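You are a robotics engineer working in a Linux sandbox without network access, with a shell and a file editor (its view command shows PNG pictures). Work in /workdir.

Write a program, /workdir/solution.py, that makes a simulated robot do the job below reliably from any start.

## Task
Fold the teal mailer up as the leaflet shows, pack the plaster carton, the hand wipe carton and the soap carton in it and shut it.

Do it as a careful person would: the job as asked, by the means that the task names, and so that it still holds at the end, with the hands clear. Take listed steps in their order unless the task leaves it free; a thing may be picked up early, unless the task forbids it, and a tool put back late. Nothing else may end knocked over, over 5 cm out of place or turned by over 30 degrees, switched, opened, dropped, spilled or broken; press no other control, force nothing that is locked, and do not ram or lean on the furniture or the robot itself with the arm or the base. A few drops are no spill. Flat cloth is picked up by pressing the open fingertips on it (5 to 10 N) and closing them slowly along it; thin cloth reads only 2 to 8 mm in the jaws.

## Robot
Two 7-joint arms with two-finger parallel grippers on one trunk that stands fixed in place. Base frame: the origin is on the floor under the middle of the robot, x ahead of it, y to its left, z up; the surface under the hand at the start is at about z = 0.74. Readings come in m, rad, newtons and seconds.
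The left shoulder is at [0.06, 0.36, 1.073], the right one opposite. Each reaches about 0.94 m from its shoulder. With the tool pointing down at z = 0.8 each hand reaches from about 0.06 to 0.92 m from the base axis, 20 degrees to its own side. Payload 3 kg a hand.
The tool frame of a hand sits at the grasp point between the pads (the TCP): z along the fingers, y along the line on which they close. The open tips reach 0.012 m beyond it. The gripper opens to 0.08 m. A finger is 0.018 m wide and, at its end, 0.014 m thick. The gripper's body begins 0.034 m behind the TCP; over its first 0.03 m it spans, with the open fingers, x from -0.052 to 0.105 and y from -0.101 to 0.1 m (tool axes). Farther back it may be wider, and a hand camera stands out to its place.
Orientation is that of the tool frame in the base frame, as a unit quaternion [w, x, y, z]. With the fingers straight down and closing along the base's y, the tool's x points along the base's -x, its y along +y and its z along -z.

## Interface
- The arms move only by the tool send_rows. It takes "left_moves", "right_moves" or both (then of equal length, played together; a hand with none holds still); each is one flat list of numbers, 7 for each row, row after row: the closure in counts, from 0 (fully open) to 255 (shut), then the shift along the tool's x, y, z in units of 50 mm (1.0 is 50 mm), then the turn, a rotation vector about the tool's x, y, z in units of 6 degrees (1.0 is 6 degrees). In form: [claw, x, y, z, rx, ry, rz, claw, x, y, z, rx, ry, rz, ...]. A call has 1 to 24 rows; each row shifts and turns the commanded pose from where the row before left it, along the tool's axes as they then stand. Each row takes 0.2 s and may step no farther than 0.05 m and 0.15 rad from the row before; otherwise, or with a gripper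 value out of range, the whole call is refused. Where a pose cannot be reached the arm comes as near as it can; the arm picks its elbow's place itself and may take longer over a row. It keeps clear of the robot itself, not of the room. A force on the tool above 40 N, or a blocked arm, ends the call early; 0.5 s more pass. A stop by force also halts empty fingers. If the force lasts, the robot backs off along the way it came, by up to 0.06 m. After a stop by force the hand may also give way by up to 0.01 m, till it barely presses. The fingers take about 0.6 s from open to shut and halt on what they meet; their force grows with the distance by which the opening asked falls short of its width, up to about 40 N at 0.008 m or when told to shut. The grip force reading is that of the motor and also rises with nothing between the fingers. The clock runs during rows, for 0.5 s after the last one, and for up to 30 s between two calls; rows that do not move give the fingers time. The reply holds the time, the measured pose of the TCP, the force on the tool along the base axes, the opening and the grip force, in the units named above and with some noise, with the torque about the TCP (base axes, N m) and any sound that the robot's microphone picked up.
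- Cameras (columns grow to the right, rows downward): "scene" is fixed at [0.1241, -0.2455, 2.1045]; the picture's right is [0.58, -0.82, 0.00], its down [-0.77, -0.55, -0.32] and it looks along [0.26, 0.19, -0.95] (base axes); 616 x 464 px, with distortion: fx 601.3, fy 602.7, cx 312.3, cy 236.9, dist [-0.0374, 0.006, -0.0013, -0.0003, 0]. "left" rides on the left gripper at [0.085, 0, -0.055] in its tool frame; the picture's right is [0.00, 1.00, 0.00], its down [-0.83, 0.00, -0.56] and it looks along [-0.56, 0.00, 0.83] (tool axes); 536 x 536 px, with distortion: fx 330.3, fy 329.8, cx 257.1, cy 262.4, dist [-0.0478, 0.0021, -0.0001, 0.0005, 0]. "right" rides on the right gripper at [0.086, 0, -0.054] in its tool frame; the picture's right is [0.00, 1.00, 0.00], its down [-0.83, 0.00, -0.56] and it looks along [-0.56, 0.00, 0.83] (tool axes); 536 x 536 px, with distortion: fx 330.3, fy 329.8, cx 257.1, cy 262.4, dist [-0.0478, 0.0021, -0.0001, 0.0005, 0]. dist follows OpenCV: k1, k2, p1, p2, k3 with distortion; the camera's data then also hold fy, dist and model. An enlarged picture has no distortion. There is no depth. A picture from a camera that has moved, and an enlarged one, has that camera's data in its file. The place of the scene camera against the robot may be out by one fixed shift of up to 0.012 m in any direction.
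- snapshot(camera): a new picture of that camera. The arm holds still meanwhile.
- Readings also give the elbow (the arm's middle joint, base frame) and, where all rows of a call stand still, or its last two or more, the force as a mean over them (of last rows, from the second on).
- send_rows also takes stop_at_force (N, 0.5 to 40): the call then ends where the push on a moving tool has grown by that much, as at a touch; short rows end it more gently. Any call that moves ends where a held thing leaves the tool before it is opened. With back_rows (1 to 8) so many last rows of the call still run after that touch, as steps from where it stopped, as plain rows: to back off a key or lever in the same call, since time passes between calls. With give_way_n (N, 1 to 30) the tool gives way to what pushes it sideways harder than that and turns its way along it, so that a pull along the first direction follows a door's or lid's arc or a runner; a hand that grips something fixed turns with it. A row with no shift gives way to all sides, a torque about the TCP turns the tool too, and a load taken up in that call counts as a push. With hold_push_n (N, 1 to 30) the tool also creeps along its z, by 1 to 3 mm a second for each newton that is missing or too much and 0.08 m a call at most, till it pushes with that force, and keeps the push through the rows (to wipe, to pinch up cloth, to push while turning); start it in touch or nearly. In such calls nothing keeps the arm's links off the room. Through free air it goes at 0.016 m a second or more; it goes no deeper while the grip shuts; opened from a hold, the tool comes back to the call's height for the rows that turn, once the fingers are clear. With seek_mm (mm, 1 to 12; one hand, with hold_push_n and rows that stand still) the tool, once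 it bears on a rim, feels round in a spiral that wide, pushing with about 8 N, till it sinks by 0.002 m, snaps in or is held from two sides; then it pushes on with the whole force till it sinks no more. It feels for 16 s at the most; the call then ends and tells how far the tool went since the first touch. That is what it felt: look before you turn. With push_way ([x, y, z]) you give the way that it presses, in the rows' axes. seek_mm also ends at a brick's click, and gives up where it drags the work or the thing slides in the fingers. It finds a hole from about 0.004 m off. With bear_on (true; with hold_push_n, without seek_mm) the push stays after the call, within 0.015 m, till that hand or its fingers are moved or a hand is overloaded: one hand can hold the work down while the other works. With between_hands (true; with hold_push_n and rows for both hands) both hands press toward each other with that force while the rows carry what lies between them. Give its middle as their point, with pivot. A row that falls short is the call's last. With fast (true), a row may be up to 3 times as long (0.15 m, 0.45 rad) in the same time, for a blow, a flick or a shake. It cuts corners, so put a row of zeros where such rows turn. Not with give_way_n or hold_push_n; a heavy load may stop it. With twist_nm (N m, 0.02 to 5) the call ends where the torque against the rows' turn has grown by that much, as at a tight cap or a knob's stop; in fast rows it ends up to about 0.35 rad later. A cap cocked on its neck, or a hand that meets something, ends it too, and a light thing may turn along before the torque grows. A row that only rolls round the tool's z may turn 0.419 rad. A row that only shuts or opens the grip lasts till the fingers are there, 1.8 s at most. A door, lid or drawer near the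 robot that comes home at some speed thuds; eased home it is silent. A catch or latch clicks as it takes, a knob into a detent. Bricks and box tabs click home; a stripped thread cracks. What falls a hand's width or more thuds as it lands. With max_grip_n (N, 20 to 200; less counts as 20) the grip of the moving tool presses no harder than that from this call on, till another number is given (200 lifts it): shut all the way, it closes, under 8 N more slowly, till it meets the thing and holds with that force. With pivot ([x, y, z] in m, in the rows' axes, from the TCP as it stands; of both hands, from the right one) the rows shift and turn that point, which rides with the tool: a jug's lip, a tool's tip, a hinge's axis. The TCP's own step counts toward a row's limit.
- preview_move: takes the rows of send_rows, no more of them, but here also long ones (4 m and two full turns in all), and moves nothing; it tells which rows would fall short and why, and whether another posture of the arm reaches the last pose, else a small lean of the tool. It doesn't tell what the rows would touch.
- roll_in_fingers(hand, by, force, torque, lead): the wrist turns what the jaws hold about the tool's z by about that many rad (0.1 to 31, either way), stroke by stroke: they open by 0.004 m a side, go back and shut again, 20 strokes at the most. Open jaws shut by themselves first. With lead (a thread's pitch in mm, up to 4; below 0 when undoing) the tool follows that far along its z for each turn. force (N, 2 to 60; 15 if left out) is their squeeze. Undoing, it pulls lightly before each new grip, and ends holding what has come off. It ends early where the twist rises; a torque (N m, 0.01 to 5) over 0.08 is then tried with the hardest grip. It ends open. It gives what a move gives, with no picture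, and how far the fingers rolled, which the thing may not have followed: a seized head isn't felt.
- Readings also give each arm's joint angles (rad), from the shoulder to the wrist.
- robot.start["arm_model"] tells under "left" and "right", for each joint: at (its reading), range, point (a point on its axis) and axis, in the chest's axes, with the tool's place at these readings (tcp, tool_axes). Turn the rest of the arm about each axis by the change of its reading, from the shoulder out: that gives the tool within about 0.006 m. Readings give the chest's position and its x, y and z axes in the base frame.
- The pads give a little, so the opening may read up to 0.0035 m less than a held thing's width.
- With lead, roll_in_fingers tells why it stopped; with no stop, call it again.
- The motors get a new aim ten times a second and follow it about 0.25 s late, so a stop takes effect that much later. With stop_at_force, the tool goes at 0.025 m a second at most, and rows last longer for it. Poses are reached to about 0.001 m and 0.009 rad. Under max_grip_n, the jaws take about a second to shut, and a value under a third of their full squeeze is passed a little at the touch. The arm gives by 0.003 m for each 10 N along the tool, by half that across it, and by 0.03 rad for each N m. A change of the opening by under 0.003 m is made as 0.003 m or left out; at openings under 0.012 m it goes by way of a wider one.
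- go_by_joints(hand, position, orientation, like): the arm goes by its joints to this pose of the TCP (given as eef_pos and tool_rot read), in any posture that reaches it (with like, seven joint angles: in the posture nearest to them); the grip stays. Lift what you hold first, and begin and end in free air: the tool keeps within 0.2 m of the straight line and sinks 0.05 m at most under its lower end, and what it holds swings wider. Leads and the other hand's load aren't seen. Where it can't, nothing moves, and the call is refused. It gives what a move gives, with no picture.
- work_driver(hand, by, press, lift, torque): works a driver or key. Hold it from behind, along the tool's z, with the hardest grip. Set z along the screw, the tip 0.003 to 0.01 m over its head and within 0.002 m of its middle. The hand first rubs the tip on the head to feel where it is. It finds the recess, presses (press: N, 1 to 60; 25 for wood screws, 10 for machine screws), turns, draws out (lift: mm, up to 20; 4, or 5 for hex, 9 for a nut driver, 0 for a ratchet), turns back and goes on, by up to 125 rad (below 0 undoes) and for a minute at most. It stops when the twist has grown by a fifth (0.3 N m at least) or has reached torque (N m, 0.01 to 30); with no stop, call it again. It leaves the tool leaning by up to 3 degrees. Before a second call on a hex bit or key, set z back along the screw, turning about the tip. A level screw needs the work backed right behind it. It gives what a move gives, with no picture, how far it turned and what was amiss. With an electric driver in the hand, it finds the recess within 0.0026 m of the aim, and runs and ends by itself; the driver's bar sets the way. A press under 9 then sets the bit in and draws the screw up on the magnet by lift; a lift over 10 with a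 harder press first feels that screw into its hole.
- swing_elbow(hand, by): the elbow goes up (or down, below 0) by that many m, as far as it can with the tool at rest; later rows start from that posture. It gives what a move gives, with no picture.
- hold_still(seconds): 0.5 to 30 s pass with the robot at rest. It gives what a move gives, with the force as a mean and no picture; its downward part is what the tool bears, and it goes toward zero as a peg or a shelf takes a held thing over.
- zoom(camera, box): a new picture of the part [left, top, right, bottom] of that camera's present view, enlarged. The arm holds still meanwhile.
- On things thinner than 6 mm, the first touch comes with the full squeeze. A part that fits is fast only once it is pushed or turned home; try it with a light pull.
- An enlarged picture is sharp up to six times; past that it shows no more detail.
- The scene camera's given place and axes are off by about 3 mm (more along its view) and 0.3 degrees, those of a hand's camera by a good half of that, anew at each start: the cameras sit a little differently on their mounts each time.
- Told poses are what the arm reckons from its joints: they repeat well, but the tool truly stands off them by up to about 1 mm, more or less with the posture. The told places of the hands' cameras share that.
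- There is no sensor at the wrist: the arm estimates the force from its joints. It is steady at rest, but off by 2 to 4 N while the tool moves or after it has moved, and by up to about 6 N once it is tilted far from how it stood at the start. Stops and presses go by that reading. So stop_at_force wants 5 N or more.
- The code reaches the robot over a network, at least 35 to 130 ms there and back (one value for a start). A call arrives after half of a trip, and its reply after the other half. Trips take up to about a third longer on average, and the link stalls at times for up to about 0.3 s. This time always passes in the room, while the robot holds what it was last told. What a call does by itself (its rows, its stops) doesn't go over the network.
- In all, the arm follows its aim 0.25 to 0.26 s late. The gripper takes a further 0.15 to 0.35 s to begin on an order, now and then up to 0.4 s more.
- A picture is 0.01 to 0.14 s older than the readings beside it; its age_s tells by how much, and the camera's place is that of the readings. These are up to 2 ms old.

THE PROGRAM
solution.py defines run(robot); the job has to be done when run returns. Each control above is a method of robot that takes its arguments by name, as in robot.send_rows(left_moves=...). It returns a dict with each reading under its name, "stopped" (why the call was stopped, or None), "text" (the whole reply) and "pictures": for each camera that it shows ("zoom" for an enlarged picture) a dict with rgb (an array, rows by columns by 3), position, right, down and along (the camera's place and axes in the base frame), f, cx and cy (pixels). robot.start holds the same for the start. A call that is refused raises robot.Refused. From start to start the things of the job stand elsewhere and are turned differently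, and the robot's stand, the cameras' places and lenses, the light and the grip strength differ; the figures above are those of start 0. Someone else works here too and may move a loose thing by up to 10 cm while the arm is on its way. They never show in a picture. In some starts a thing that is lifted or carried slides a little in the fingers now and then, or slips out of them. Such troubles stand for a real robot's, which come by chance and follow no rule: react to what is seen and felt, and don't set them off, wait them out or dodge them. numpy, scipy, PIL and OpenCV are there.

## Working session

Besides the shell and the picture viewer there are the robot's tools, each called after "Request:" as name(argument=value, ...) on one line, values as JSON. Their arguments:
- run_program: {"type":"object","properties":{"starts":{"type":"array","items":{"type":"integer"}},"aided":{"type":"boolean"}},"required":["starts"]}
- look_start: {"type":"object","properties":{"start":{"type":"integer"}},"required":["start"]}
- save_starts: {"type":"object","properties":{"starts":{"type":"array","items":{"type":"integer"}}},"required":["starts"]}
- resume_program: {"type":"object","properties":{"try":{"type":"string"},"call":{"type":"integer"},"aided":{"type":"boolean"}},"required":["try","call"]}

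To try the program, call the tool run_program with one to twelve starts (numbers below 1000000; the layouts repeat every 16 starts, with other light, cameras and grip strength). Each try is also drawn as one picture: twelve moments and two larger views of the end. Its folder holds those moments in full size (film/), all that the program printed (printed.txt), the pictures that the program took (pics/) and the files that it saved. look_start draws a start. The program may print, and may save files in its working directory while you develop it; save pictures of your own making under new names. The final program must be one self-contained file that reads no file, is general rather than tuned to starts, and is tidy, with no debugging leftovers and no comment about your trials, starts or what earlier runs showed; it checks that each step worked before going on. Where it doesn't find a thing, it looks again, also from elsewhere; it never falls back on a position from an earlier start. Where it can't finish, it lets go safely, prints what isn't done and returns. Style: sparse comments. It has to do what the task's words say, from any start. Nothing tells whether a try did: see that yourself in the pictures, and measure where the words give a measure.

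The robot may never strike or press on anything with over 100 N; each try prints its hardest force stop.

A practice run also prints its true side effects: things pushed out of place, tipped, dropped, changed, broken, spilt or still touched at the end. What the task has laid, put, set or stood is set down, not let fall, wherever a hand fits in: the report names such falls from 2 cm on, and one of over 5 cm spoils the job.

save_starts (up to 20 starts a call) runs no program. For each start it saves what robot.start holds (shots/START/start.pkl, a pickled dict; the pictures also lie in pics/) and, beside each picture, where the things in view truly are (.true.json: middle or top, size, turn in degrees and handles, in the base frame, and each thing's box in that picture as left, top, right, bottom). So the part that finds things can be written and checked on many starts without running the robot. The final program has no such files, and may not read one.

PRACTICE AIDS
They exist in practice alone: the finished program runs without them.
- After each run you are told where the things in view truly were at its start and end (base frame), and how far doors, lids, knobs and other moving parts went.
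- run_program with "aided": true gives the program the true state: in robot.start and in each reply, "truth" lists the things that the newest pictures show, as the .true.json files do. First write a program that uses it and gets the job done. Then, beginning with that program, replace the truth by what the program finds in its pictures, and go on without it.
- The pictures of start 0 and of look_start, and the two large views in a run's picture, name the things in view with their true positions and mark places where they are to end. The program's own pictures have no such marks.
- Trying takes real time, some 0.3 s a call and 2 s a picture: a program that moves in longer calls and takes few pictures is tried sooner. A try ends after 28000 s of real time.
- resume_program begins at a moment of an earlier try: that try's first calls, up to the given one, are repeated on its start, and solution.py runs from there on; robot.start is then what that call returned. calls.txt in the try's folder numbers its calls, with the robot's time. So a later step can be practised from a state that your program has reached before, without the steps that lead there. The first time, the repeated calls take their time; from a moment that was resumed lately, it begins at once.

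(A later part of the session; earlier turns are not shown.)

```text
truly, at the end (base frame, m): teal mailer middle [0.508, -0.039, 0.741], turned -18.0 degrees; teal mailer left wall top middle [0.415, -0.008, 0.8], turned to 90.0 degrees (shut 90.0, open 0.0); teal mailer lid middle [0.508, -0.039, 0.797], turned to 91.0 degrees (shut 90.0, open 0.0); teal mailer front wall middle [0.489, -0.096, 0.77], turned to 89.3 degrees (shut 90.0, open 0.0); teal mailer tuck flap middle [0.49, -0.093, 0.77], turned to 88.6 degrees (shut 90.0, open 0.0); teal mailer right wall top middle [0.601, -0.07, 0.8], turned to 87.0 degrees (shut 90.0, open 0.0); teal mailer back wall middle [0.527, 0.016, 0.771], turned to 91.0 degrees (shut 90.0, open 0.0); teal mailer left back ear middle [0.426, 0.022, 0.769], turned to 89.5 degrees (shut 90.0, open 0.0); teal mailer left lid wing middle [0.424, -0.011, 0.776], turned to 92.3 degrees (shut 90.0, open 0.0); teal mailer left inner wall middle [0.419, -0.01, 0.771], turned to 89.3 degrees (shut 90.0, open 0.0); teal mailer left outer wall middle [0.412, -0.007, 0.771], turned to 89.5 degrees (shut 90.0, open 0.0); teal mailer right lid wing middle [0.592, -0.067, 0.776], turned to 92.7 degrees (shut 90.0, open 0.0); teal mailer right inner wall middle [0.597, -0.069, 0.771], turned to 92.3 degrees (shut 90.0, open 0.0); teal mailer right outer wall middle [0.604, -0.071, 0.771], turned to 89.5 degrees (shut 90.0, open 0.0); mailer leaflet middle [0.867, 0.12, 0.873], turned -85.0 degrees
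truly, parts that move: teal mailer left back ear turns from 90 (shut) to 0 (open) degrees: 0 at the start, -0.1 to 148.4 on the way, 89.5 at the end; teal mailer left lid wing turns from 90 (shut) to 0 (open) degrees: 0 at the start, 0 to 156.3 on the way, 92.3 at the end; teal mailer back wall turns from 90 (shut) to 0 (open) degrees: -0 at the start, -0.3 to 132.5 on the way, 91 at the end; teal mailer left outer wall turns from 90 (shut) to 0 (open) degrees: -0 at the start, -0 to 90.4 on the way, 89.5 at the end; teal mailer left wall top turns from 90 (shut) to 0 (open) degrees: 0 at the start, -0.1 to 99.2 on the way, 90 at the end; teal mailer lid turns from 90 (shut) to 0 (open) degrees: -0 at the start, -46 to 91 on the way, 91 at the end; teal mailer left inner wall turns from 90 (shut) to 0 (open) degrees: 0 at the start, 0 to 106.4 on the way, 89.3 at the end; teal mailer right inner wall turns from 90 (shut) to 0 (open) degrees: 0 at the start, 0 to 112.3 on the way, 92.3 at the end
done

start 10008: the program ran to its end; ended at 805 s after 400 calls; force stops 0; side effects: none; picture: runs/107_start10008/film.png
truly, at the start (base frame, m): teal mailer middle [0.533, -0.064, 0.741], turned 48.0 degrees; plaster carton middle [0.389, -0.408, 0.748], turned 109.0 degrees; teal mailer inside top [0.53, -0.062, 0.743], turned 48.0 degrees; hand wipe carton middle [0.491, -0.402, 0.748], turned -72.0 degrees; soap carton middle [0.397, 0.225, 0.748], turned 8.0 degrees; teal mailer left front ear middle [0.514, -0.214, 0.741], turned to -0.0 degrees (shut 90.0, open 0.0); teal mailer left inner wall middle [0.402, -0.208, 0.741], turned to 0.0 degrees (shut 90.0, open 0.0); teal mailer left wall top middle [0.424, -0.185, 0.741], turned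 to 0.0 degrees (shut 90.0, open 0.0); teal mailer left outer wall middle [0.445, -0.161, 0.741], turned to -0.0 degrees (shut 90.0, open 0.0); teal mailer right back ear middle [0.551, 0.085, 0.741], turned to 0.0 degrees (shut 90.0, open 0.0); teal mailer right lid wing middle [0.477, 0.136, 0.741], turned to 0.0 degrees (shut 90.0, open 0.0); teal mailer back wall middle [0.467, -0.005, 0.741], turned to -0.0 degrees (shut 90.0, open 0.0); teal mailer lid middle [0.403, 0.053, 0.741], turned to -0.0 degrees (shut 90.0, open 0.0); teal mailer front wall middle [0.598, -0.123, 0.741], turned to 0.0 degrees (shut 90.0, open 0.0); teal mailer right outer wall middle [0.62, 0.032, 0.741], turned to -0.0 degrees (shut 90.0, open 0.0); teal mailer right wall top middle [0.642, 0.056, 0.741], turned to 0.0 degrees (shut 90.0, open 0.0)
truly, at the end (base frame, m): teal mailer middle [0.514, -0.028, 0.741], turned -18.0 degrees; teal mailer left wall top middle [0.422, 0.003, 0.8], turned to 90.1 degrees (shut 90.0, open 0.0); teal mailer lid middle [0.515, -0.027, 0.797], turned to 91.2 degrees (shut 90.0, open 0.0); teal mailer front wall middle [0.496, -0.084, 0.77], turned to 89.3 degrees (shut 90.0, open 0.0); teal mailer tuck flap middle [0.497, -0.081, 0.769], turned to 88.4 degrees (shut 90.0, open 0.0); teal mailer back wall middle [0.533, 0.028, 0.771], turned to 91.1 degrees (shut 90.0, open 0.0); teal mailer right wall top middle [0.607, -0.058, 0.8], turned to 88.4 degrees (shut 90.0, open 0.0); teal mailer left back ear middle [0.432, 0.033, 0.769], turned to 89.5 degrees (shut 90.0, open 0.0); teal mailer left lid wing middle [0.43, 0.0, 0.776], turned to 91.0 degrees (shut 90.0, open 0.0); teal mailer left inner wall middle [0.425, 0.002, 0.771], turned to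 89.2 degrees (shut 90.0, open 0.0); teal mailer left outer wall middle [0.418, 0.004, 0.771], turned to 89.5 degrees (shut 90.0, open 0.0); teal mailer right inner wall middle [0.604, -0.057, 0.771], turned to 90.9 degrees (shut 90.0, open 0.0); teal mailer right outer wall middle [0.61, -0.059, 0.771], turned to 89.5 degrees (shut 90.0, open 0.0); folded staff t-shirt middle [0.488, 0.438, 0.769], turned -89.0 degrees; folded staff t-shirt middle [0.496, 0.441, 0.749], turned -91.0 degrees; mailer leaflet middle [0.878, -0.263, 0.873], turned -90.0 degrees
truly, parts that move: teal mailer left front ear turns from 90 (shut) to 0 (open) degrees: -0 at the start, -29.8 to 152.2 on the way, 89.5 at the end; teal mailer left inner wall turns from 90 (shut) to 0 (open) degrees: 0 at the start, 0 to 107.1 on the way, 89.2 at the end; teal mailer left wall top turns from 90 (shut) to 0 (open) degrees: 0 at the start, -0.1 to 99.3 on the way, 90.1 at the end; teal mailer left outer wall turns from 90 (shut) to 0 (open) degrees: -0 at the start, -0 to 90.4 on the way, 89.5 at the end; teal mailer right back ear turns from 90 (shut) to 0 (open) degrees: 0 at the start, 0 to 148.3 on the way, 89.5 at the end; teal mailer right lid wing turns from 90 (shut) to 0 (open) degrees: 0 at the start, 0 to 154.8 on the way, 91.3 at the end; teal mailer back wall turns from 90 (shut) to 0 (open) degrees: -0 at the start, -0.4 to 131.6 on the way, 91.1 at the end; teal mailer lid turns from 90 (shut) to 0 (open) degrees: -0 at the start, -45.8 to 91.2 on the way, 91.2 at the end
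done

start 10011: the program ran to its end; ended at 886 s after 455 calls; force stops 0; side effects: none; picture: runs/107_start10011/film.png
truly, at the start (base frame, m): teal mailer middle [0.522, 0.083, 0.741], turned -87.0 degrees; plaster carton middle [0.392, -0.173, 0.748], turned -124.0 degrees; teal mailer inside top [0.526, 0.083, 0.743], turned -87.0 degrees; hand wipe carton middle [0.565, -0.211, 0.748], turned 16.0 degrees; soap carton middle [0.399, 0.323, 0.748], turned 144.0 degrees; teal mailer left back ear middle [0.601, 0.211, 0.741], turned to 0.0 degrees (shut 90.0, open 0.0); teal mailer left inner wall middle [0.511, 0.277, 0.741], turned to 0.0 degrees (shut 90.0, open 0.0); teal mailer left wall top middle [0.512, 0.245, 0.741], turned to 0.0 degrees (shut 90.0, open 0.0); teal mailer left lid wing middle [0.691, 0.203, 0.741], turned to 0.0 degrees (shut 90.0, open 0.0); teal mailer left outer wall middle [0.514, 0.213, 0.741], turned to -0.0 degrees (shut 90.0, open 0.0); teal mailer right inner wall middle [0.533, -0.111, 0.741], turned to 0.0 degrees (shut 90.0, open 0.0); teal mailer right wall top middle [0.531, -0.079, 0.741], turned to 0.0 degrees (shut 90.0, open 0.0); teal mailer right outer wall middle [0.529, -0.047, 0.741], turned to -0.0 degrees (shut 90.0, open 0.0); teal mailer left front ear middle [0.428, 0.201, 0.741], turned to -0.0 degrees (shut 90.0, open 0.0); teal mailer right back ear middle [0.615, -0.036, 0.741], turned to 0.0 degrees (shut 90.0, open 0.0); teal mailer back wall middle [0.61, 0.088, 0.741], turned to -0.0 degrees (shut 90.0, open 0.0)
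truly, at the end (base frame, m): teal mailer middle [0.515, -0.028, 0.741], turned -16.0 degrees; teal mailer left wall top middle [0.421, -0.001, 0.8], turned to 87.8 degrees (shut 90.0, open 0.0); teal mailer lid middle [0.515, -0.027, 0.797], turned to 91.5 degrees (shut 90.0, open 0.0); teal mailer front wall middle [0.498, -0.085, 0.77], turned to 89.4 degrees (shut 90.0, open 0.0); teal mailer tuck flap middle [0.499, -0.082, 0.77], turned to 88.0 degrees (shut 90.0, open 0.0); teal mailer back wall middle [0.531, 0.029, 0.771], turned to 90.6 degrees (shut 90.0, open 0.0); teal mailer right wall top middle [0.609, -0.055, 0.8], turned to 86.9 degrees (shut 90.0, open 0.0); teal mailer left lid wing middle [0.429, -0.003, 0.776], turned to 90.4 degrees (shut 90.0, open 0.0); teal mailer left inner wall middle [0.424, -0.002, 0.771], turned to 91.5 degrees (shut 90.0, open 0.0); teal mailer left outer wall middle [0.418, 0.0, 0.771], turned to 89.5 degrees (shut 90.0, open 0.0); teal mailer right lid wing middle [0.6, -0.052, 0.776], turned to 92.4 degrees (shut 90.0, open 0.0); teal mailer right inner wall middle [0.605, -0.054, 0.771], turned to 92.4 degrees (shut 90.0, open 0.0); teal mailer right outer wall middle [0.612, -0.056, 0.771], turned to 89.5 degrees (shut 90.0, open 0.0)
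truly, parts that move: teal mailer left back ear turns from 90 (shut) to 0 (open) degrees: 0 at the start, 0 to 148.4 on the way, 89.5 at the end; teal mailer left inner wall turns from 90 (shut) to 0 (open) degrees: 0 at the start, 0 to 107.8 on the way, 91.5 at the end; teal mailer left wall top turns from 90 (shut) to 0 (open) degrees: 0 at the start, -0.1 to 99.2 on the way, 87.8 at the end; teal mailer left lid wing turns from 90 (shut) to 0 (open) degrees: 0 at the start, 0 to 153.5 on the way, 90.4 at the end; teal mailer left outer wall turns from 90 (shut) to 0 (open) degrees: -0 at the start, -0 to 90.4 on the way, 89.5 at the end; teal mailer right inner wall turns from 90 (shut) to 0 (open) degrees: 0 at the start, 0 to 110.5 on the way, 92.4 at the end; teal mailer right wall top turns from 90 (shut) to 0 (open) degrees: 0 at the start, -0.1 to 93.7 on the way, 86.9 at the end; teal mailer right outer wall turns from 90 (shut) to 0 (open) degrees: -0 at the start, -0 to 90.4 on the way, 89.5 at the end
packing the hand wipe carton: the hand wipe carton is no longer held
done

start 10012: the program ran to its end; ended at 807 s after 397 calls; force stops 0; side effects: none; picture: runs/107_start10012/film.png
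truly, at the start (base frame, m): teal mailer middle [0.569, 0.09, 0.741], turned -17.0 degrees; plaster carton middle [0.465, -0.186, 0.748], turned -11.0 degrees; teal mailer inside top [0.57, 0.094, 0.743], turned -17.0 degrees; hand wipe carton middle [0.658, -0.238, 0.748], turned -52.0 degrees; soap carton middle [0.441, 0.366, 0.748], turned 22.0 degrees; teal mailer front wall middle [0.544, 0.006, 0.741], turned to 0.0 degrees (shut 90.0, open 0.0); teal mailer right front ear middle [0.662, -0.029, 0.741], turned to -0.0 degrees (shut 90.0, open 0.0); teal mailer left lid wing middle [0.514, 0.29, 0.741], turned to 0.0 degrees (shut 90.0, open 0.0); teal mailer left back ear middle [0.476, 0.208, 0.741], turned to 0.0 degrees (shut 90.0, open 0.0); teal mailer left front ear middle [0.426, 0.042, 0.741], turned to -0.0 degrees (shut 90.0, open 0.0); teal mailer lid middle [0.619, 0.257, 0.741], turned to -0.0 degrees (shut 90.0, open 0.0); teal mailer tuck flap middle [0.643, 0.336, 0.741], turned to -0.0 degrees (shut 90.0, open 0.0); teal mailer back wall middle [0.594, 0.174, 0.741], turned to -0.0 degrees (shut 90.0, open 0.0); teal mailer left outer wall middle [0.445, 0.127, 0.741], turned to -0.0 degrees (shut 90.0, open 0.0); teal mailer right outer wall middle [0.694, 0.052, 0.741], turned to -0.0 degrees (shut 90.0, open 0.0); teal mailer left wall top middle [0.414, 0.137, 0.741], turned to 0.0 degrees (shut 90.0, open 0.0)
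truly, at the end (base frame, m): teal mailer middle [0.51, -0.033, 0.741], turned -19.0 degrees; teal mailer left wall top middle [0.418, -0.001, 0.8], turned to 90.3 degrees (shut 90.0, open 0.0); teal mailer lid middle [0.511, -0.033, 0.797], turned to 91.1 degrees (shut 90.0, open 0.0); teal mailer front wall middle [0.491, -0.089, 0.77], turned to 89.2 degrees (shut 90.0, open 0.0); teal mailer tuck flap middle [0.492, -0.086, 0.769], turned to 88.4 degrees (shut 90.0, open 0.0); teal mailer back wall middle [0.53, 0.022, 0.771], turned to 91.2 degrees (shut 90.0, open 0.0); teal mailer right wall top middle [0.603, -0.065, 0.8], turned to 89.7 degrees (shut 90.0, open 0.0); teal mailer left back ear middle [0.429, 0.029, 0.769], turned to 89.5 degrees (shut 90.0, open 0.0); teal mailer left lid wing middle [0.427, -0.004, 0.776], turned to 92.9 degrees (shut 90.0, open 0.0); teal mailer left inner wall middle [0.422, -0.002, 0.771], turned to 89.0 degrees (shut 90.0, open 0.0); teal mailer left outer wall middle [0.415, 0.0, 0.771], turned to 89.5 degrees (shut 90.0, open 0.0); teal mailer right lid wing middle [0.594, -0.062, 0.776], turned to 92.6 degrees (shut 90.0, open 0.0); teal mailer right inner wall middle [0.599, -0.064, 0.771], turned to 89.6 degrees (shut 90.0, open 0.0); teal mailer right outer wall middle [0.606, -0.066, 0.771], turned to 89.5 degrees (shut 90.0, open 0.0)
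truly, parts that move: teal mailer front wall turns from 90 (shut) to 0 (open) degrees: 0 at the start, 0 to 146.8 on the way, 89.2 at the end; teal mailer right front ear turns from 90 (shut) to 0 (open) degrees: -0 at the start, -27.9 to 151.4 on the way, 89.5 at the end; teal mailer left lid wing turns from 90 (shut) to 0 (open) degrees: 0 at the start, 0 to 157.6 on the way, 92.9 at the end; teal mailer left back ear turns from 90 (shut) to 0 (open) degrees: 0 at the start, 0 to 148.5 on the way, 89.5 at the end; teal mailer left front ear turns from 90 (shut) to 0 (open) degrees: -0 at the start, -27.9 to 149.7 on the way, 89.5 at the end; teal mailer lid turns from 90 (shut) to 0 (open) degrees: -0 at the start, -46.7 to 91.1 on the way, 91.1 at the end; teal mailer tuck flap turns from 90 (shut) to 0 (open) degrees: -0 at the start, -0 to 115.8 on the way, 88.4 at the end; teal mailer back wall turns from 90 (shut) to 0 (open) degrees: -0 at the start, -0.3 to 133.4 on the way, 91.2 at the end
done

start 10013: the program ran to its end; ended at 823 s after 404 calls; force stops 0; side effects: none; picture: runs/107_start10013/film.png
truly, at the start (base frame, m): teal mailer middle [0.502, -0.188, 0.741], turned -4.0 degrees; plaster carton middle [0.44, -0.409, 0.748], turned 51.0 degrees; teal mailer inside top [0.502, -0.184, 0.743], turned -4.0 degrees; hand wipe carton middle [0.551, -0.38, 0.748], turned -34.0 degrees; soap carton middle [0.475, 0.256, 0.748], turned -96.0 degrees; teal mailer front wall middle [0.496, -0.276, 0.741], turned to 0.0 degrees (shut 90.0, open 0.0); teal mailer right lid wing middle [0.624, -0.02, 0.741], turned to 0.0 degrees (shut 90.0, open 0.0); teal mailer right front ear middle [0.62, -0.283, 0.741], turned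 to -0.0 degrees (shut 90.0, open 0.0); teal mailer tuck flap middle [0.519, 0.069, 0.741], turned to -0.0 degrees (shut 90.0, open 0.0); teal mailer lid middle [0.513, -0.014, 0.741], turned to -0.0 degrees (shut 90.0, open 0.0); teal mailer left front ear middle [0.373, -0.266, 0.741], turned to -0.0 degrees (shut 90.0, open 0.0); teal mailer right back ear middle [0.631, -0.11, 0.741], turned to 0.0 degrees (shut 90.0, open 0.0); mailer leaflet middle [0.894, -0.062, 0.873], turned -94.0 degrees; teal mailer back wall middle [0.508, -0.1, 0.741], turned to -0.0 degrees (shut 90.0, open 0.0); teal mailer right outer wall middle [0.632, -0.196, 0.741], turned to -0.0 degrees (shut 90.0, open 0.0); teal mailer right wall top middle [0.664, -0.199, 0.741], turned to 0.0 degrees (shut 90.0, open 0.0)
truly, at the end (base frame, m): teal mailer middle [0.512, -0.031, 0.741], turned -18.0 degrees; teal mailer left wall top middle [0.419, 0.0, 0.8], turned to 88.5 degrees (shut 90.0, open 0.0); teal mailer lid middle [0.512, -0.031, 0.798], turned to 90.0 degrees (shut 90.0, open 0.0); teal mailer tuck flap middle [0.494, -0.085, 0.771], turned to 89.6 degrees (shut 90.0, open 0.0); teal mailer front wall middle [0.493, -0.088, 0.77], turned to 89.2 degrees (shut 90.0, open 0.0); teal mailer back wall middle [0.53, 0.024, 0.771], turned to 91.2 degrees (shut 90.0, open 0.0); teal mailer right wall top middle [0.604, -0.062, 0.8], turned to 88.7 degrees (shut 90.0, open 0.0); teal mailer left back ear middle [0.429, 0.03, 0.769], turned to 89.5 degrees (shut 90.0, open 0.0); teal mailer left lid wing middle [0.427, -0.003, 0.777], turned to 90.9 degrees (shut 90.0, open 0.0); teal mailer left inner wall middle [0.423, -0.002, 0.771], turned to 90.8 degrees (shut 90.0, open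 0.0); teal mailer left outer wall middle [0.416, 0.001, 0.771], turned to 89.5 degrees (shut 90.0, open 0.0); teal mailer right lid wing middle [0.597, -0.06, 0.777], turned to 88.9 degrees (shut 90.0, open 0.0); teal mailer right inner wall middle [0.601, -0.061, 0.771], turned to 90.6 degrees (shut 90.0, open 0.0); teal mailer right outer wall middle [0.608, -0.063, 0.771], turned to 89.5 degrees (shut 90.0, open 0.0)
truly, parts that move: teal mailer front wall turns from 90 (shut) to 0 (open) degrees: 0 at the start, 0 to 146.8 on the way, 89.2 at the end; teal mailer right lid wing turns from 90 (shut) to 0 (open) degrees: 0 at the start, 0 to 170.9 on the way, 88.9 at the end; teal mailer right front ear turns from 90 (shut) to 0 (open) degrees: -0 at the start, -27.9 to 148.2 on the way, 89.5 at the end; teal mailer tuck flap turns from 90 (shut) to 0 (open) degrees: -0 at the start, -0 to 116.9 on the way, 89.6 at the end; teal mailer lid turns from 90 (shut) to 0 (open) degrees: -0 at the start, -46.1 to 90 on the way, 90 at the end; teal mailer left front ear turns from 90 (shut) to 0 (open) degrees: -0 at the start, -27.9 to 149.3 on the way, 89.5 at the end; teal mailer right back ear turns from 90 (shut) to 0 (open) degrees: 0 at the start, 0 to 144.9 on the way, 89.5 at the end; teal mailer back wall turns from 90 (shut) to 0 (open) degrees: -0 at the start, -0.3 to 132.6 on the way, 91.2 at the end
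done

start 10014: the program ran to its end; ended at 796 s after 407 calls; force stops 0; side effects: none; picture: runs/107_start10014/film.png
truly, at the start (base frame, m): teal mailer middle [0.499, 0.003, 0.741], turned -126.0 degrees; plaster carton middle [0.698, -0.302, 0.748], turned -149.0 degrees; teal mailer inside top [0.502, 0.001, 0.743], turned -126.0 degrees; hand wipe carton middle [0.509, -0.394, 0.748], turned 152.0 degrees; soap carton middle [0.516, 0.302, 0.748], turned -92.0 degrees; teal mailer left inner wall middle [0.613, 0.16, 0.741], turned to 0.0 degrees (shut 90.0, open 0.0); teal mailer left wall top middle [0.594, 0.134, 0.741], turned to 0.0 degrees (shut 90.0, open 0.0); teal mailer left outer wall middle [0.575, 0.108, 0.741], turned to -0.0 degrees (shut 90.0, open 0.0); teal mailer left front ear middle [0.502, 0.154, 0.741], turned to -0.0 degrees (shut 90.0, open 0.0); teal mailer left back ear middle [0.641, 0.052, 0.741], turned to 0.0 degrees (shut 90.0, open 0.0); teal mailer front wall middle [0.428, 0.055, 0.741], turned to 0.0 degrees (shut 90.0, open 0.0); teal mailer left lid wing middle [0.706, -0.011, 0.741], turned to 0.0 degrees (shut 90.0, open 0.0); teal mailer back wall middle [0.57, -0.049, 0.741], turned to -0.0 degrees (shut 90.0, open 0.0); teal mailer lid middle [0.639, -0.1, 0.741], turned to -0.0 degrees (shut 90.0, open 0.0); teal mailer right lid wing middle [0.575, -0.19, 0.741], turned to 0.0 degrees (shut 90.0, open 0.0); teal mailer right front ear middle [0.356, -0.045, 0.741], turned to -0.0 degrees (shut 90.0, open 0.0)
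truly, at the end (base frame, m): teal mailer middle [0.511, -0.033, 0.741], turned -19.0 degrees; teal mailer left wall top middle [0.419, -0.001, 0.8], turned to 89.8 degrees (shut 90.0, open 0.0); teal mailer lid middle [0.511, -0.032, 0.799], turned to 89.3 degrees (shut 90.0, open 0.0); teal mailer tuck flap middle [0.492, -0.086, 0.773], turned to 90.3 degrees (shut 90.0, open 0.0); teal mailer front wall middle [0.491, -0.089, 0.77], turned to 89.2 degrees (shut 90.0, open 0.0); teal mailer back wall middle [0.53, 0.022, 0.771], turned to 91.2 degrees (shut 90.0, open 0.0); teal mailer right wall top middle [0.603, -0.065, 0.8], turned to 89.4 degrees (shut 90.0, open 0.0); teal mailer left back ear middle [0.429, 0.03, 0.769], turned to 89.5 degrees (shut 90.0, open 0.0); teal mailer left lid wing middle [0.427, -0.004, 0.778], turned to 92.9 degrees (shut 90.0, open 0.0); teal mailer left inner wall middle [0.422, -0.002, 0.771], turned to 89.5 degrees (shut 90.0, open 0.0); teal mailer left outer wall middle [0.415, 0.0, 0.771], turned to 89.5 degrees (shut 90.0, open 0.0); teal mailer right lid wing middle [0.595, -0.063, 0.778], turned to 91.6 degrees (shut 90.0, open 0.0); teal mailer right inner wall middle [0.6, -0.064, 0.771], turned to 89.8 degrees (shut 90.0, open 0.0); teal mailer right outer wall middle [0.606, -0.066, 0.771], turned to 89.5 degrees (shut 90.0, open 0.0)
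truly, parts that move: teal mailer left inner wall turns from 90 (shut) to 0 (open) degrees: 0 at the start, 0 to 110.8 on the way, 89.5 at the end; teal mailer left wall top turns from 90 (shut) to 0 (open) degrees: 0 at the start, -0.1 to 99.2 on the way, 89.8 at the end; teal mailer left outer wall turns from 90 (shut) to 0 (open) degrees: -0 at the start, -0 to 90.4 on the way, 89.5 at the end; teal mailer left front ear turns from 90 (shut) to 0 (open) degrees: -0 at the start, -27.9 to 151.6 on the way, 89.5 at the end; teal mailer left back ear turns from 90 (shut) to 0 (open) degrees: 0 at the start, 0 to 148.3 on the way, 89.5 at the end; teal mailer front wall turns from 90 (shut) to 0 (open) degrees: 0 at the start, 0 to 146.9 on the way, 89.2 at the end; teal mailer left lid wing turns from 90 (shut) to 0 (open) degrees: 0 at the start, 0 to 157.5 on the way, 92.9 at the end; teal mailer back wall turns from 90 (shut) to 0 (open) degrees: -0 at the start, -0.3 to 131.6 on the way, 91.2 at the end
done

start 10015: the program ran to its end; ended at 1117 s after 552 calls; force stops 5, the hardest at 50 N; side effects: none; picture: runs/107_start10015/film.png
truly, at the start (base frame, m): teal mailer middle [0.655, 0.027, 0.741], turned 85.0 degrees; plaster carton middle [0.376, -0.29, 0.748], turned -79.0 degrees; teal mailer inside top [0.651, 0.027, 0.743], turned 85.0 degrees; hand wipe carton middle [0.555, -0.274, 0.748], turned -132.0 degrees; soap carton middle [0.409, 0.231, 0.748], turned 110.0 degrees; teal mailer right back ear middle [0.581, 0.158, 0.741], turned to 0.0 degrees (shut 90.0, open 0.0); teal mailer right wall top middle [0.67, 0.188, 0.741], turned to 0.0 degrees (shut 90.0, open 0.0); teal mailer right inner wall middle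 [0.673, 0.22, 0.741], turned to 0.0 degrees (shut 90.0, open 0.0); teal mailer right outer wall middle [0.667, 0.156, 0.741], turned to -0.0 degrees (shut 90.0, open 0.0); teal mailer right lid wing middle [0.491, 0.153, 0.741], turned to 0.0 degrees (shut 90.0, open 0.0); teal mailer left back ear middle [0.558, -0.089, 0.741], turned to 0.0 degrees (shut 90.0, open 0.0); teal mailer left inner wall middle [0.638, -0.167, 0.741], turned to 0.0 degrees (shut 90.0, open 0.0); teal mailer left lid wing middle [0.47, -0.068, 0.741], turned to 0.0 degrees (shut 90.0, open 0.0); teal mailer back wall middle [0.568, 0.035, 0.741], turned to -0.0 degrees (shut 90.0, open 0.0); teal mailer right front ear middle [0.753, 0.142, 0.741], turned to -0.0 degrees (shut 90.0, open 0.0); teal mailer left wall top middle [0.64, -0.135, 0.741], turned to 0.0 degrees (shut 90.0, open 0.0)
truly, at the end (base frame, m): teal mailer middle [0.509, -0.034, 0.741], turned -18.0 degrees; teal mailer left wall top middle [0.416, -0.004, 0.8], turned to 88.3 degrees (shut 90.0, open 0.0); teal mailer lid middle [0.509, -0.033, 0.798], turned to 90.1 degrees (shut 90.0, open 0.0); teal mailer tuck flap middle [0.491, -0.087, 0.772], turned to 89.5 degrees (shut 90.0, open 0.0); teal mailer front wall middle [0.49, -0.09, 0.77], turned to 89.3 degrees (shut 90.0, open 0.0); teal mailer back wall middle [0.527, 0.022, 0.771], turned to 91.0 degrees (shut 90.0, open 0.0); teal mailer right wall top middle [0.602, -0.064, 0.8], turned to 85.9 degrees (shut 90.0, open 0.0); teal mailer left back ear middle [0.426, 0.027, 0.769], turned to 89.5 degrees (shut 90.0, open 0.0); teal mailer left lid wing middle [0.425, -0.007, 0.777], turned to 93.4 degrees (shut 90.0, open 0.0); teal mailer left inner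 wall middle [0.419, -0.005, 0.771], turned to 91.0 degrees (shut 90.0, open 0.0); teal mailer left outer wall middle [0.413, -0.003, 0.771], turned to 89.5 degrees (shut 90.0, open 0.0); teal mailer right lid wing middle [0.594, -0.062, 0.777], turned to 88.9 degrees (shut 90.0, open 0.0); teal mailer right inner wall middle [0.598, -0.063, 0.771], turned to 93.4 degrees (shut 90.0, open 0.0); teal mailer right outer wall middle [0.605, -0.065, 0.771], turned to 89.5 degrees (shut 90.0, open 0.0)
truly, parts that move: teal mailer right back ear turns from 90 (shut) to 0 (open) degrees: 0 at the start, 0 to 145.4 on the way, 89.5 at the end; teal mailer right wall top turns from 90 (shut) to 0 (open) degrees: 0 at the start, -0.1 to 104.9 on the way, 85.9 at the end; teal mailer right inner wall turns from 90 (shut) to 0 (open) degrees: 0 at the start, 0 to 120.8 on the way, 93.4 at the end; teal mailer right outer wall turns from 90 (shut) to 0 (open) degrees: -0 at the start, -0 to 90.4 on the way, 89.5 at the end; teal mailer right lid wing turns from 90 (shut) to 0 (open) degrees: 0 at the start, 0 to 156.2 on the way, 88.9 at the end; teal mailer left back ear turns from 90 (shut) to 0 (open) degrees: 0 at the start, 0 to 146.8 on the way, 89.5 at the end; teal mailer left inner wall turns from 90 (shut) to 0 (open) degrees: 0 at the start, 0 to 108.7 on the way, 91 at the end; teal mailer left lid wing turns from 90 (shut) to 0 (open) degrees: 0 at the start, 0 to 158.2 on the way, 93.4 at the end
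setting the plaster carton aside: the plaster carton is not held across its width
moving the blank: the right hand fell short
drawing back: the right hand fell short
locking the right side wall: stopped in row 3 (right hand): the force on the tool passed its limit at 50 N (the readings are from after the stop); the commanded pose is now the measured one
trouble: locking the right side wall
done
```

```bash
cd /workdir; cp solution.py tmp/solution_107_final.py; rm -rf tmp/src_107; cp -r src tmp/src_107; ls runs/107_start10005 runs/107_start10005/film; ls runs/107_start10005/pics | tail -60; grep -n "def " src/d_job.py; wc -l runs/107_start10005/calls.txt
```

```text
runs/107_start10005:
calls.txt
film
film.png
pics
printed.txt
solution.py

runs/107_start10005/film:
00_0s.png
01_41s.png
02_93s.png
03_151s.png
04_219s.png
05_350s.png
06_492s.png
07_755s.png
08_884s.png
09_1034s.png
10_1279s.png
11_1490s.png
228_left.json
228_left.png
229_right.json
229_right.png
245_left.json
245_left.png
246_right.json
246_right.png
266_left.json
266_left.png
267_right.json
267_right.png
282_left.json
282_left.png
283_right.json
283_right.png
342_left.json
342_left.png
343_right.json
343_right.png
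408_left.json
408_left.png
409_right.json
409_right.png
459_left.json
459_left.png
460_right.json
460_right.png
462_left.json
462_left.png
463_right.json
463_right.png
515_left.json
515_left.png
516_right.json
516_right.png
570_left.json
570_left.png
571_right.json
571_right.png
622_left.json
622_left.png
623_right.json
623_right.png
625_left.json
625_left.png
626_right.json
626_right.png
680_left.json
680_left.png
681_right.json
681_right.png
743_left.json
743_left.png
744_right.json
744_right.png
794_left.json
794_left.png
795_right.json
795_right.png
8:    def __init__(self, robot):
16:    def box(self):
20:    def fold(self):
23:    def view(self, hand):
26:    def views(self, poses):
30:    def survey_poses(self, shift=0):
34:    def look_poses(self, turn=0):
40:    def rest_pose(self, hand):
43:    def reach(self, goals, jaws=0):
54:    def look(self):
66:    def achieve(self, what, done, action, tries=3):
79:    def lies_at(self, place, within=15):
83:    def get_bearings(self):
106:    def in_box(self, point):
109:    def on_table(self, view, pixels):
116:    def within_rim(self, view, pixels):
119:    def spot(self, name, views):
126:    def find(self, name, views=()):
136:    def rake(self, hand, name, place):
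149:    def topple(self, hand):
156:    def pick(self, name):
162:        def above(z):
190:    def park(self, name, place):
199:    def working_room(self):
211:    def make_room(self):
222:            def cost(spot):
237:    def drag_blank(self):
245:        def ways(*stops):
258:    def press(self, hand, frame, x, y, axes, force):
269:    def felt(self, hand, crease):
273:    def overfold(self, hand, crease, length, start, top, dwell):
282:    def raise_tuck(self):
305:        def arc(angle, depth, lean=0):
319:    def tuck_hinge(self):
325:    def hoist(self, spot, axes, crease, x, top, twist, low):
330:        def swung(angle, out=36):
343:    def pinch(self, hand):
348:    def crease_front(self):
355:    def fold_front(self):
364:    def crease_back(self):
368:    def fold_back(self):
381:    def hold_front(self, side, worker=None, aside=1):
385:        def held(lift=-2, out=50 if self.mailer.locked(-1) else 40, box=self.box, angle=max(90, angle + 1)):
395:    def leave_front(self, hand, held):
399:    def carry(self, goal):
406:    def fold_ears(self, side):
424:    def raise_side(self, side):
437:    def hold_tuck(self, side, worker):
442:        def held(out=34, hinge=(104, 166), slope=125):
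452:    def roll_side(self, side):
474:    def lock_side(self, box, side):
479:        def astride(jaws, z):
500:    def contents(self, views, but=None):
505:    def spread(self, name):
507:        def at(x, z):
524:    def berth(self, name):
532:    def stand_clear(self, name):
540:    def pack(self, name):
547:        def at(x, z, y=4):
564:    def packed(self, name):
568:    def fold_wing(self, side):
572:        def at(*numbers, **others):
587:    def tip_lid(self):
595:    def shut_lid(self):
599:        def backing(y, z):
620:    def folded(self, what, crease, angle, action, tries=3):
623:    def bring(self, place):
626:    def lay_ready(self):
631:    def do_long_walls(self):
639:    def do_ears(self):
646:    def do_side_walls(self):
654:    def do_cartons(self):
659:    def do_wings(self):
664:    def do_lid(self):
735 runs/107_start10005/calls.txt
```

View /workdir/runs/107_start10005/film.png

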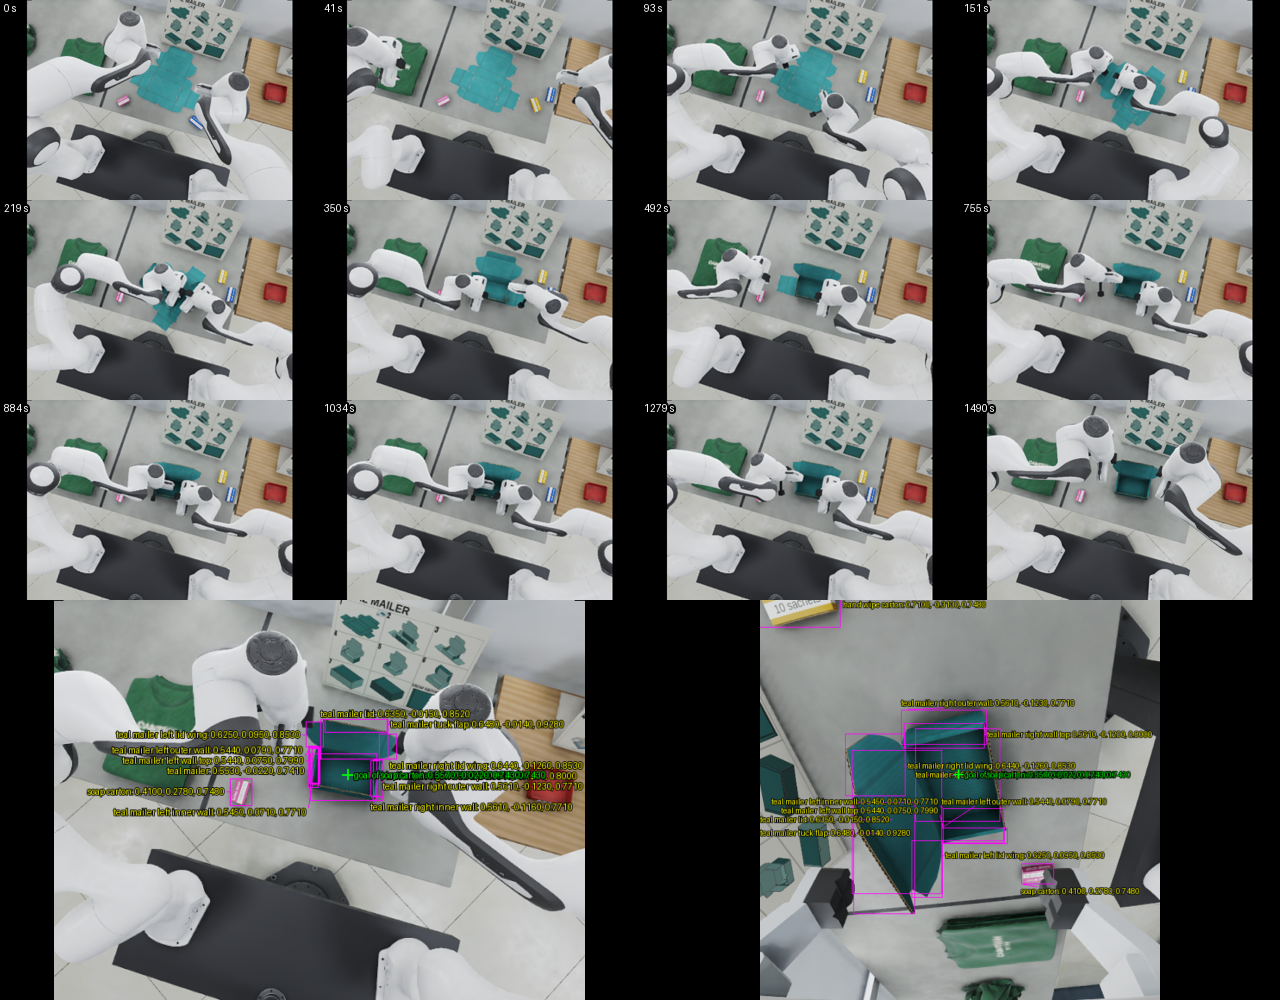

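```bash
cd /workdir; sed -n 1,105p src/d_job.py; sed -n 378,500p src/d_job.py; sed -n 618,680p src/d_job.py
```

```text
WORKER = {1: 'right', -1: 'left'}
SIDE_NAMES = {1: 'right', -1: 'left'}
PALM_ON_WALLS = 26.5
EAR_FOLDED = 76


class Job:
    def __init__(self, robot):
        self.robot, self.arms = robot, Arms(robot)
        self.move, self.hop = self.arms.move, self.arms.hop
        self.mounts = {hand: np.zeros(6) for hand in HANDS}
        self.mailer, self.cartons, self.last_look = Mailer(Frame(540, -60, 0)), {}, []
        self.span = self.flat = self.facing = self.taken_up = None

    @property
    def box(self):
        return self.mailer.frame

    @property
    def fold(self):
        return self.mailer.fold

    def view(self, hand):
        return View(self.robot.snapshot(camera=hand)['pictures'][hand], hand, self.mounts[hand])

    def views(self, poses):
        self.reach(poses, jaws=80)
        return [self.view(hand) for hand in poses]

    def survey_poses(self, shift=0):
        return {hand: (np.array([540 - abs(shift), shift - 60 + 287 * s, 330]), rx(19 * s) @ upright(90 * s))
                for hand, s in HANDS.items()}

    def look_poses(self, turn=0):
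        points = self.mailer.rims()
        x, y, z = (points.min(axis=0) + points.max(axis=0)) / 2
        return {hand: (np.array([min(x, 570) + 140 * cos(100 + turn), y + 140 * s * sin(100 + turn), 270 + 0.6 * z]),
                       upright((100 + turn) * s)) for hand, s in HANDS.items()}

    def rest_pose(self, hand):
        return np.array([450, self.box.origin[1] + 400 * HANDS[hand], 300]), upright(100 * HANDS[hand])

    def reach(self, goals, jaws=0):
        """Bring hands to their work and the other one out of the way; if the arms meet, part them first."""
        goals = {hand: goals.get(hand) or self.rest_pose(hand) for hand in HANDS}
        try:
            self.hop(goals, jaws)
        except Snag:
            self.hop({hand: self.rest_pose(hand) for hand in HANDS})
            self.arms.elbows_out()
            self.hop(goals, jaws)
        self.arms.elbows_out()

    def look(self):
        for turn in (0, 25):
            self.last_look = self.views(self.look_poses(turn))
            mailer = locate(self.mailer, self.last_look)
            if mailer is None:
                self.mailer = search(self.mailer, self.views(self.survey_poses(turn)))
                continue
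            moved, self.mailer = np.linalg.norm(mailer.frame.origin - self.box.origin), mailer
            if moved < 50 or turn:
                return
        raise GiveUp('finding the mailer')

    def achieve(self, what, done, action, tries=3):
        """Do a step, look, and do it again until it is seen to have worked."""
        while not done():
            tries -= 1
            if tries < 0:
                raise GiveUp(what)
            try:
                action()
            except Snag as snag:
                print('%s: %s' % (what, snag))
                self.arms.let_go()
            self.look()

    def lies_at(self, place, within=15):
        turn = abs(wrap(self.box.yaw - place.yaw))
        return np.linalg.norm(self.box.origin - place.origin) < within and turn < within / 3

    def get_bearings(self):
        """Find the work area, the blank and the cartons, and calibrate the cameras on the blank."""
        for hand, pose in self.survey_poses().items():
            self.arms.unfold(hand, pose)
        for shift in (0, 60, -60):
            views = self.views(self.survey_poses(shift))
            self.span = table_end(views[1], -1), table_end(views[0], 1)
            self.mailer = search(self.mailer, views)
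            if None not in self.span and agreement(refine(self.mailer, views), views) > 0.6:
                break
        else:
            raise GiveUp('finding the mailer')
        x, y, _ = self.box.point((0, 55, 0))
        views += self.views({hand: (np.array([min(x, 570) - 90, y + 190 * s, 300]), upright(180))
                             for hand, s in HANDS.items()})
        views += self.views(self.look_poses())
        self.mailer, self.mounts = calibrate(shuffle(self.mailer, views, (4, 2)), views)
        if agreement(self.mailer, views) < 0.6:
            raise GiveUp('finding the mailer')
        self.cartons = {name: self.find(name, views) for name in CARTONS}
        middle = np.clip(np.mean(self.span), -110, 0)
        self.flat, self.facing = Frame(510, middle - 50, -20), Frame(530, middle, -90)

                  step=20)
        self.fold.update(back=68, lid=-27, tuck=33)

    def hold_front(self, side, worker=None, aside=1):
        """Pinch the front wall with the hand that does not work on this side; returns the hand and its poses."""
        hand, angle = WORKER[-side], self.fold['front']

        def held(lift=-2, out=50 if self.mailer.locked(-1) else 40, box=self.box, angle=max(90, angle + 1)):
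            return on_front(box, side, angle, lift, out, aside)

        self.reach({hand: held(0, 110, self.box.sub(0, -30 * (aside < 1)), angle), WORKER[side]: worker},
                   jaws={hand: 36, WORKER[side]: 0})
        self.move({hand: [held(0, 90, angle=angle), held(0, angle=angle)]}, step=20)
        self.pinch(hand)
        self.move({hand: held()}, step=3)
        return hand, held

    def leave_front(self, hand, held):
        self.move({hand: held(0, box=self.box)}, jaws=36, wait=3)
        self.move({hand: [held(0, 90, self.box), held(0, 150, self.box.sub(0, -40))]})

    def carry(self, goal):
        hand, held = self.hold_front(1, aside=0.35 if self.mailer.locked(-1) else 1)
        self.move({hand: [held(2, box=self.box.toward(goal, part)) for part in np.linspace(0, 1, 17)[1:]]
                   + [held(0, box=goal)]})
        self.mailer.frame = goal
        self.leave_front(hand, held)

    def fold_ears(self, side):
        box, hand = self.box, WORKER[side]
        grip = self.hold_front(side, box.pose((side * 210, -70, 160), PLUMB))
        for wall, name, wall_angle in ((-1, 'front ear', 90), (1, 'back ear', self.fold['back'] - 3)):
            if self.fold[name, side] > EAR_FOLDED:
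                continue
            start = min(self.fold[name, side], 0) - (12 if wall > 0 else 20)
            angles = *np.arange(start, 91, 15), *range(100, 151, 10)
            way = [behind_ear(box, side, wall, wall_angle, a) for a in angles]
            beside = way[0][0] + box.axes @ (side * 45 * (wall > 0), 0, 0), way[0][1]
            self.move({hand: [raised(beside, 70), beside] + way})
            self.arms.dwell(4)
            way = [behind_ear(box, side, wall, wall_angle, a) for a in np.linspace(150, 50, 7)[1:]]
            self.move({hand: way + [raised(way[-1], 70)]})
            self.fold[name, side] = 86
        self.move({hand: box.pose((side * 210, -70, 160), PLUMB)})
        self.leave_front(*grip)

    def raise_side(self, side):
        """Lift the box a little, so that a finger gets under the side flap, and stand the flap up."""
        hand, crease = WORKER[side], self.box.sub(side * 100.7, -31 - 14 * side, side * 90)
        holder, held = self.hold_front(side, pusher(crease, -150, 110, 28))
        self.move({holder: held(42), hand: pusher(crease, -150, 20, 28)}, step=20)
        self.move({hand: [pusher(crease, -135, 10.5, 28)] + [behind_flap(crease, 125, a, 15) for a in (9, 14)]}, step=8)
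        self.move({holder: [held(lift) for lift in (30, 20, 12, 6, 2, 0, -2)]})
        self.move({hand: [behind_flap(crease, 128 - 0.2 * a, a, 15) for a in np.linspace(14, 88, 15)]})
        self.move({hand: [behind_flap(crease, 113, a, 15) for a in np.linspace(88, 36, 7)]
                   + [pusher(crease, -130, 75, 28)]})
        self.fold['outer', side] = 39
        self.leave_front(holder, held)

    def hold_tuck(self, side, worker):
        """Stand the back wall upright by twisting the tuck flap; its ear would jam the side flap otherwise."""
        hand, box, (hinge, slope) = WORKER[-side], self.box, self.tuck_hinge()
        slope = max(70, slope)

        def held(out=34, hinge=(104, 166), slope=125):
            p, axes = on_tuck(box, hinge, slope, -side * 50, out, -side * 20)
            return p, axes @ rz(90 - 90 * side)

        self.reach({hand: held(100, hinge, slope + 12), WORKER[side]: worker}, jaws={hand: 60, WORKER[side]: 0})
        self.move({hand: held(34, hinge, slope)}, step=20)
        self.pinch(hand)
        self.move({hand: held()}, step=8)
        return hand, held

    def roll_side(self, side):
        """Curl the side flap over the ears, then lock it."""
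        box, hand, outer = self.box.sub(0, -4), WORKER[side], self.fold['outer', side]
        curled, by_tuck = self.fold['inner', side] > 40, self.fold['back'] < 81
        if curled:
            way = [round_curl(box, side, a) for a in np.linspace(outer - 12, 88, 12)]
        else:
            way = [behind_side(box, side, a, 0, 0) for a in np.linspace(outer - 6, 64, 5)]
        ready = way[0][0] + box.axes @ (side * 25, 0, 45), way[0][1]
        holder, held = self.hold_tuck(side, ready) if by_tuck else self.hold_front(side, ready)
        self.move({hand: way}, jaws=32 * curled, step=15)
        if not curled:
            self.move({hand: [behind_side(box, side, 64, 0, width) for width in (12, 24, 36, 46)]}, jaws=46, wait=2)
            self.move({hand: [behind_side(box, side, a, 0, 46) for a in (72, 80, 88)]
                       + [behind_side(box, side, 90, a, 46) for a in (10, 20, 30, 45, 55, 65, 75, 85)]}, step=15)
        self.lock_side(box, side)
        if by_tuck:
            self.move({holder: held()}, jaws=60, wait=3)
            self.move({holder: held(100)})
        else:
            self.leave_front(holder, held)

    def lock_side(self, box, side):
        """Squeeze the curled flap to line its tabs up, and press on it with the palm until they click."""
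        hand = WORKER[side]
        wide = self.arms.jaws[hand]

        def astride(jaws, z):
            return astride_side(box, side, 13 + 0.83 * jaws, z, jaws)

        self.move({hand: astride(wide, 24)}, step=6, retries=0)
        self.move({hand: astride(wide, 18)}, step=3)
        self.move({hand: [astride(width, 18) for width in np.linspace(wide, 9, 5)[1:]]}, jaws=0, wait=3)
        self.arms.clicked = False
        for _ in range(8):
            self.move({hand: astride(9, 17)}, jaws=0, step=4, wait=5, max_grip_n=20)
            self.move({hand: astride(9, 8)}, step=1.2)
            self.move({hand: astride(9, 7)}, jaws=26, step=0.2, max_grip_n=200)
            if self.arms.clicked:
                self.fold.update({'front': 89.5, 'back': 89.5, ('outer', side): 90, ('inner', side): 180,
                                  ('front ear', side): 90, ('back ear', side): 90})
                break
            self.move({hand: astride(9, 17)}, step=4)
        else:
            self.move({hand: astride(70, 24)}, jaws=76, step=12)
            self.fold.update({('outer', side): 50, ('inner', side): 112})
        self.move({hand: raised(self.arms.told[hand], 100)})

    def contents(self, views, but=None):
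        self.fold.update(lid=90, tuck=90)

    def folded(self, what, crease, angle, action, tries=3):
        self.achieve(what, lambda: self.fold[crease] > angle, action, tries)

    def bring(self, place):
        self.achieve('turning the mailer', lambda: self.lies_at(place, 30), lambda: self.carry(place))

    def lay_ready(self):
        self.make_room()
        self.look()
        self.achieve('moving the blank', lambda: self.lies_at(self.flat), self.drag_blank, tries=7)

    def do_long_walls(self):
        if self.fold['back'] < 20:
            self.folded('raising the tuck flap', 'tuck', 42, self.raise_tuck, tries=5)
        self.folded('creasing the front wall', 'front', 12, self.crease_front)
        self.folded('folding the front wall up', 'front', 76, self.fold_front)
        self.folded('creasing the back wall', 'back', 22, self.crease_back)
        self.folded('folding the back wall up', 'back', 60, self.fold_back)

    def do_ears(self):
        self.bring(self.facing)
        for side in SIDES:
            ears = ('front ear', side), ('back ear', side)
            self.achieve('folding the %s ears in' % SIDE_NAMES[side],
                         lambda: min(self.fold[ear] for ear in ears) > EAR_FOLDED, lambda: self.fold_ears(side))

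    def do_side_walls(self):
        for side in SIDES:
            self.bring(self.facing)
            self.folded('raising the %s side wall' % SIDE_NAMES[side], ('outer', side), 25,
                        lambda: self.raise_side(side))
            self.achieve('locking the %s side wall' % SIDE_NAMES[side],
                         lambda: self.mailer.locked(side), lambda: self.roll_side(side))

    def do_cartons(self):
        for name in CARTONS:
            self.bring(self.facing)
            self.achieve('packing the ' + name, lambda: self.packed(name), lambda: self.pack(name), tries=5)

    def do_wings(self):
        self.bring(self.facing)
        for side in SIDES:
            self.folded('folding the %s wing in' % SIDE_NAMES[side], ('wing', side), 83, lambda: self.fold_wing(side))

    def do_lid(self):
        if self.fold['lid'] < 5:
            self.bring(Frame(510, -30, -20))
        self.folded('tipping the lid forward', 'lid', 15, self.tip_lid)
        self.achieve('shutting the lid', lambda: self.fold['lid'] > 84 and self.fold['tuck'] > 80, self.shut_lid)
```

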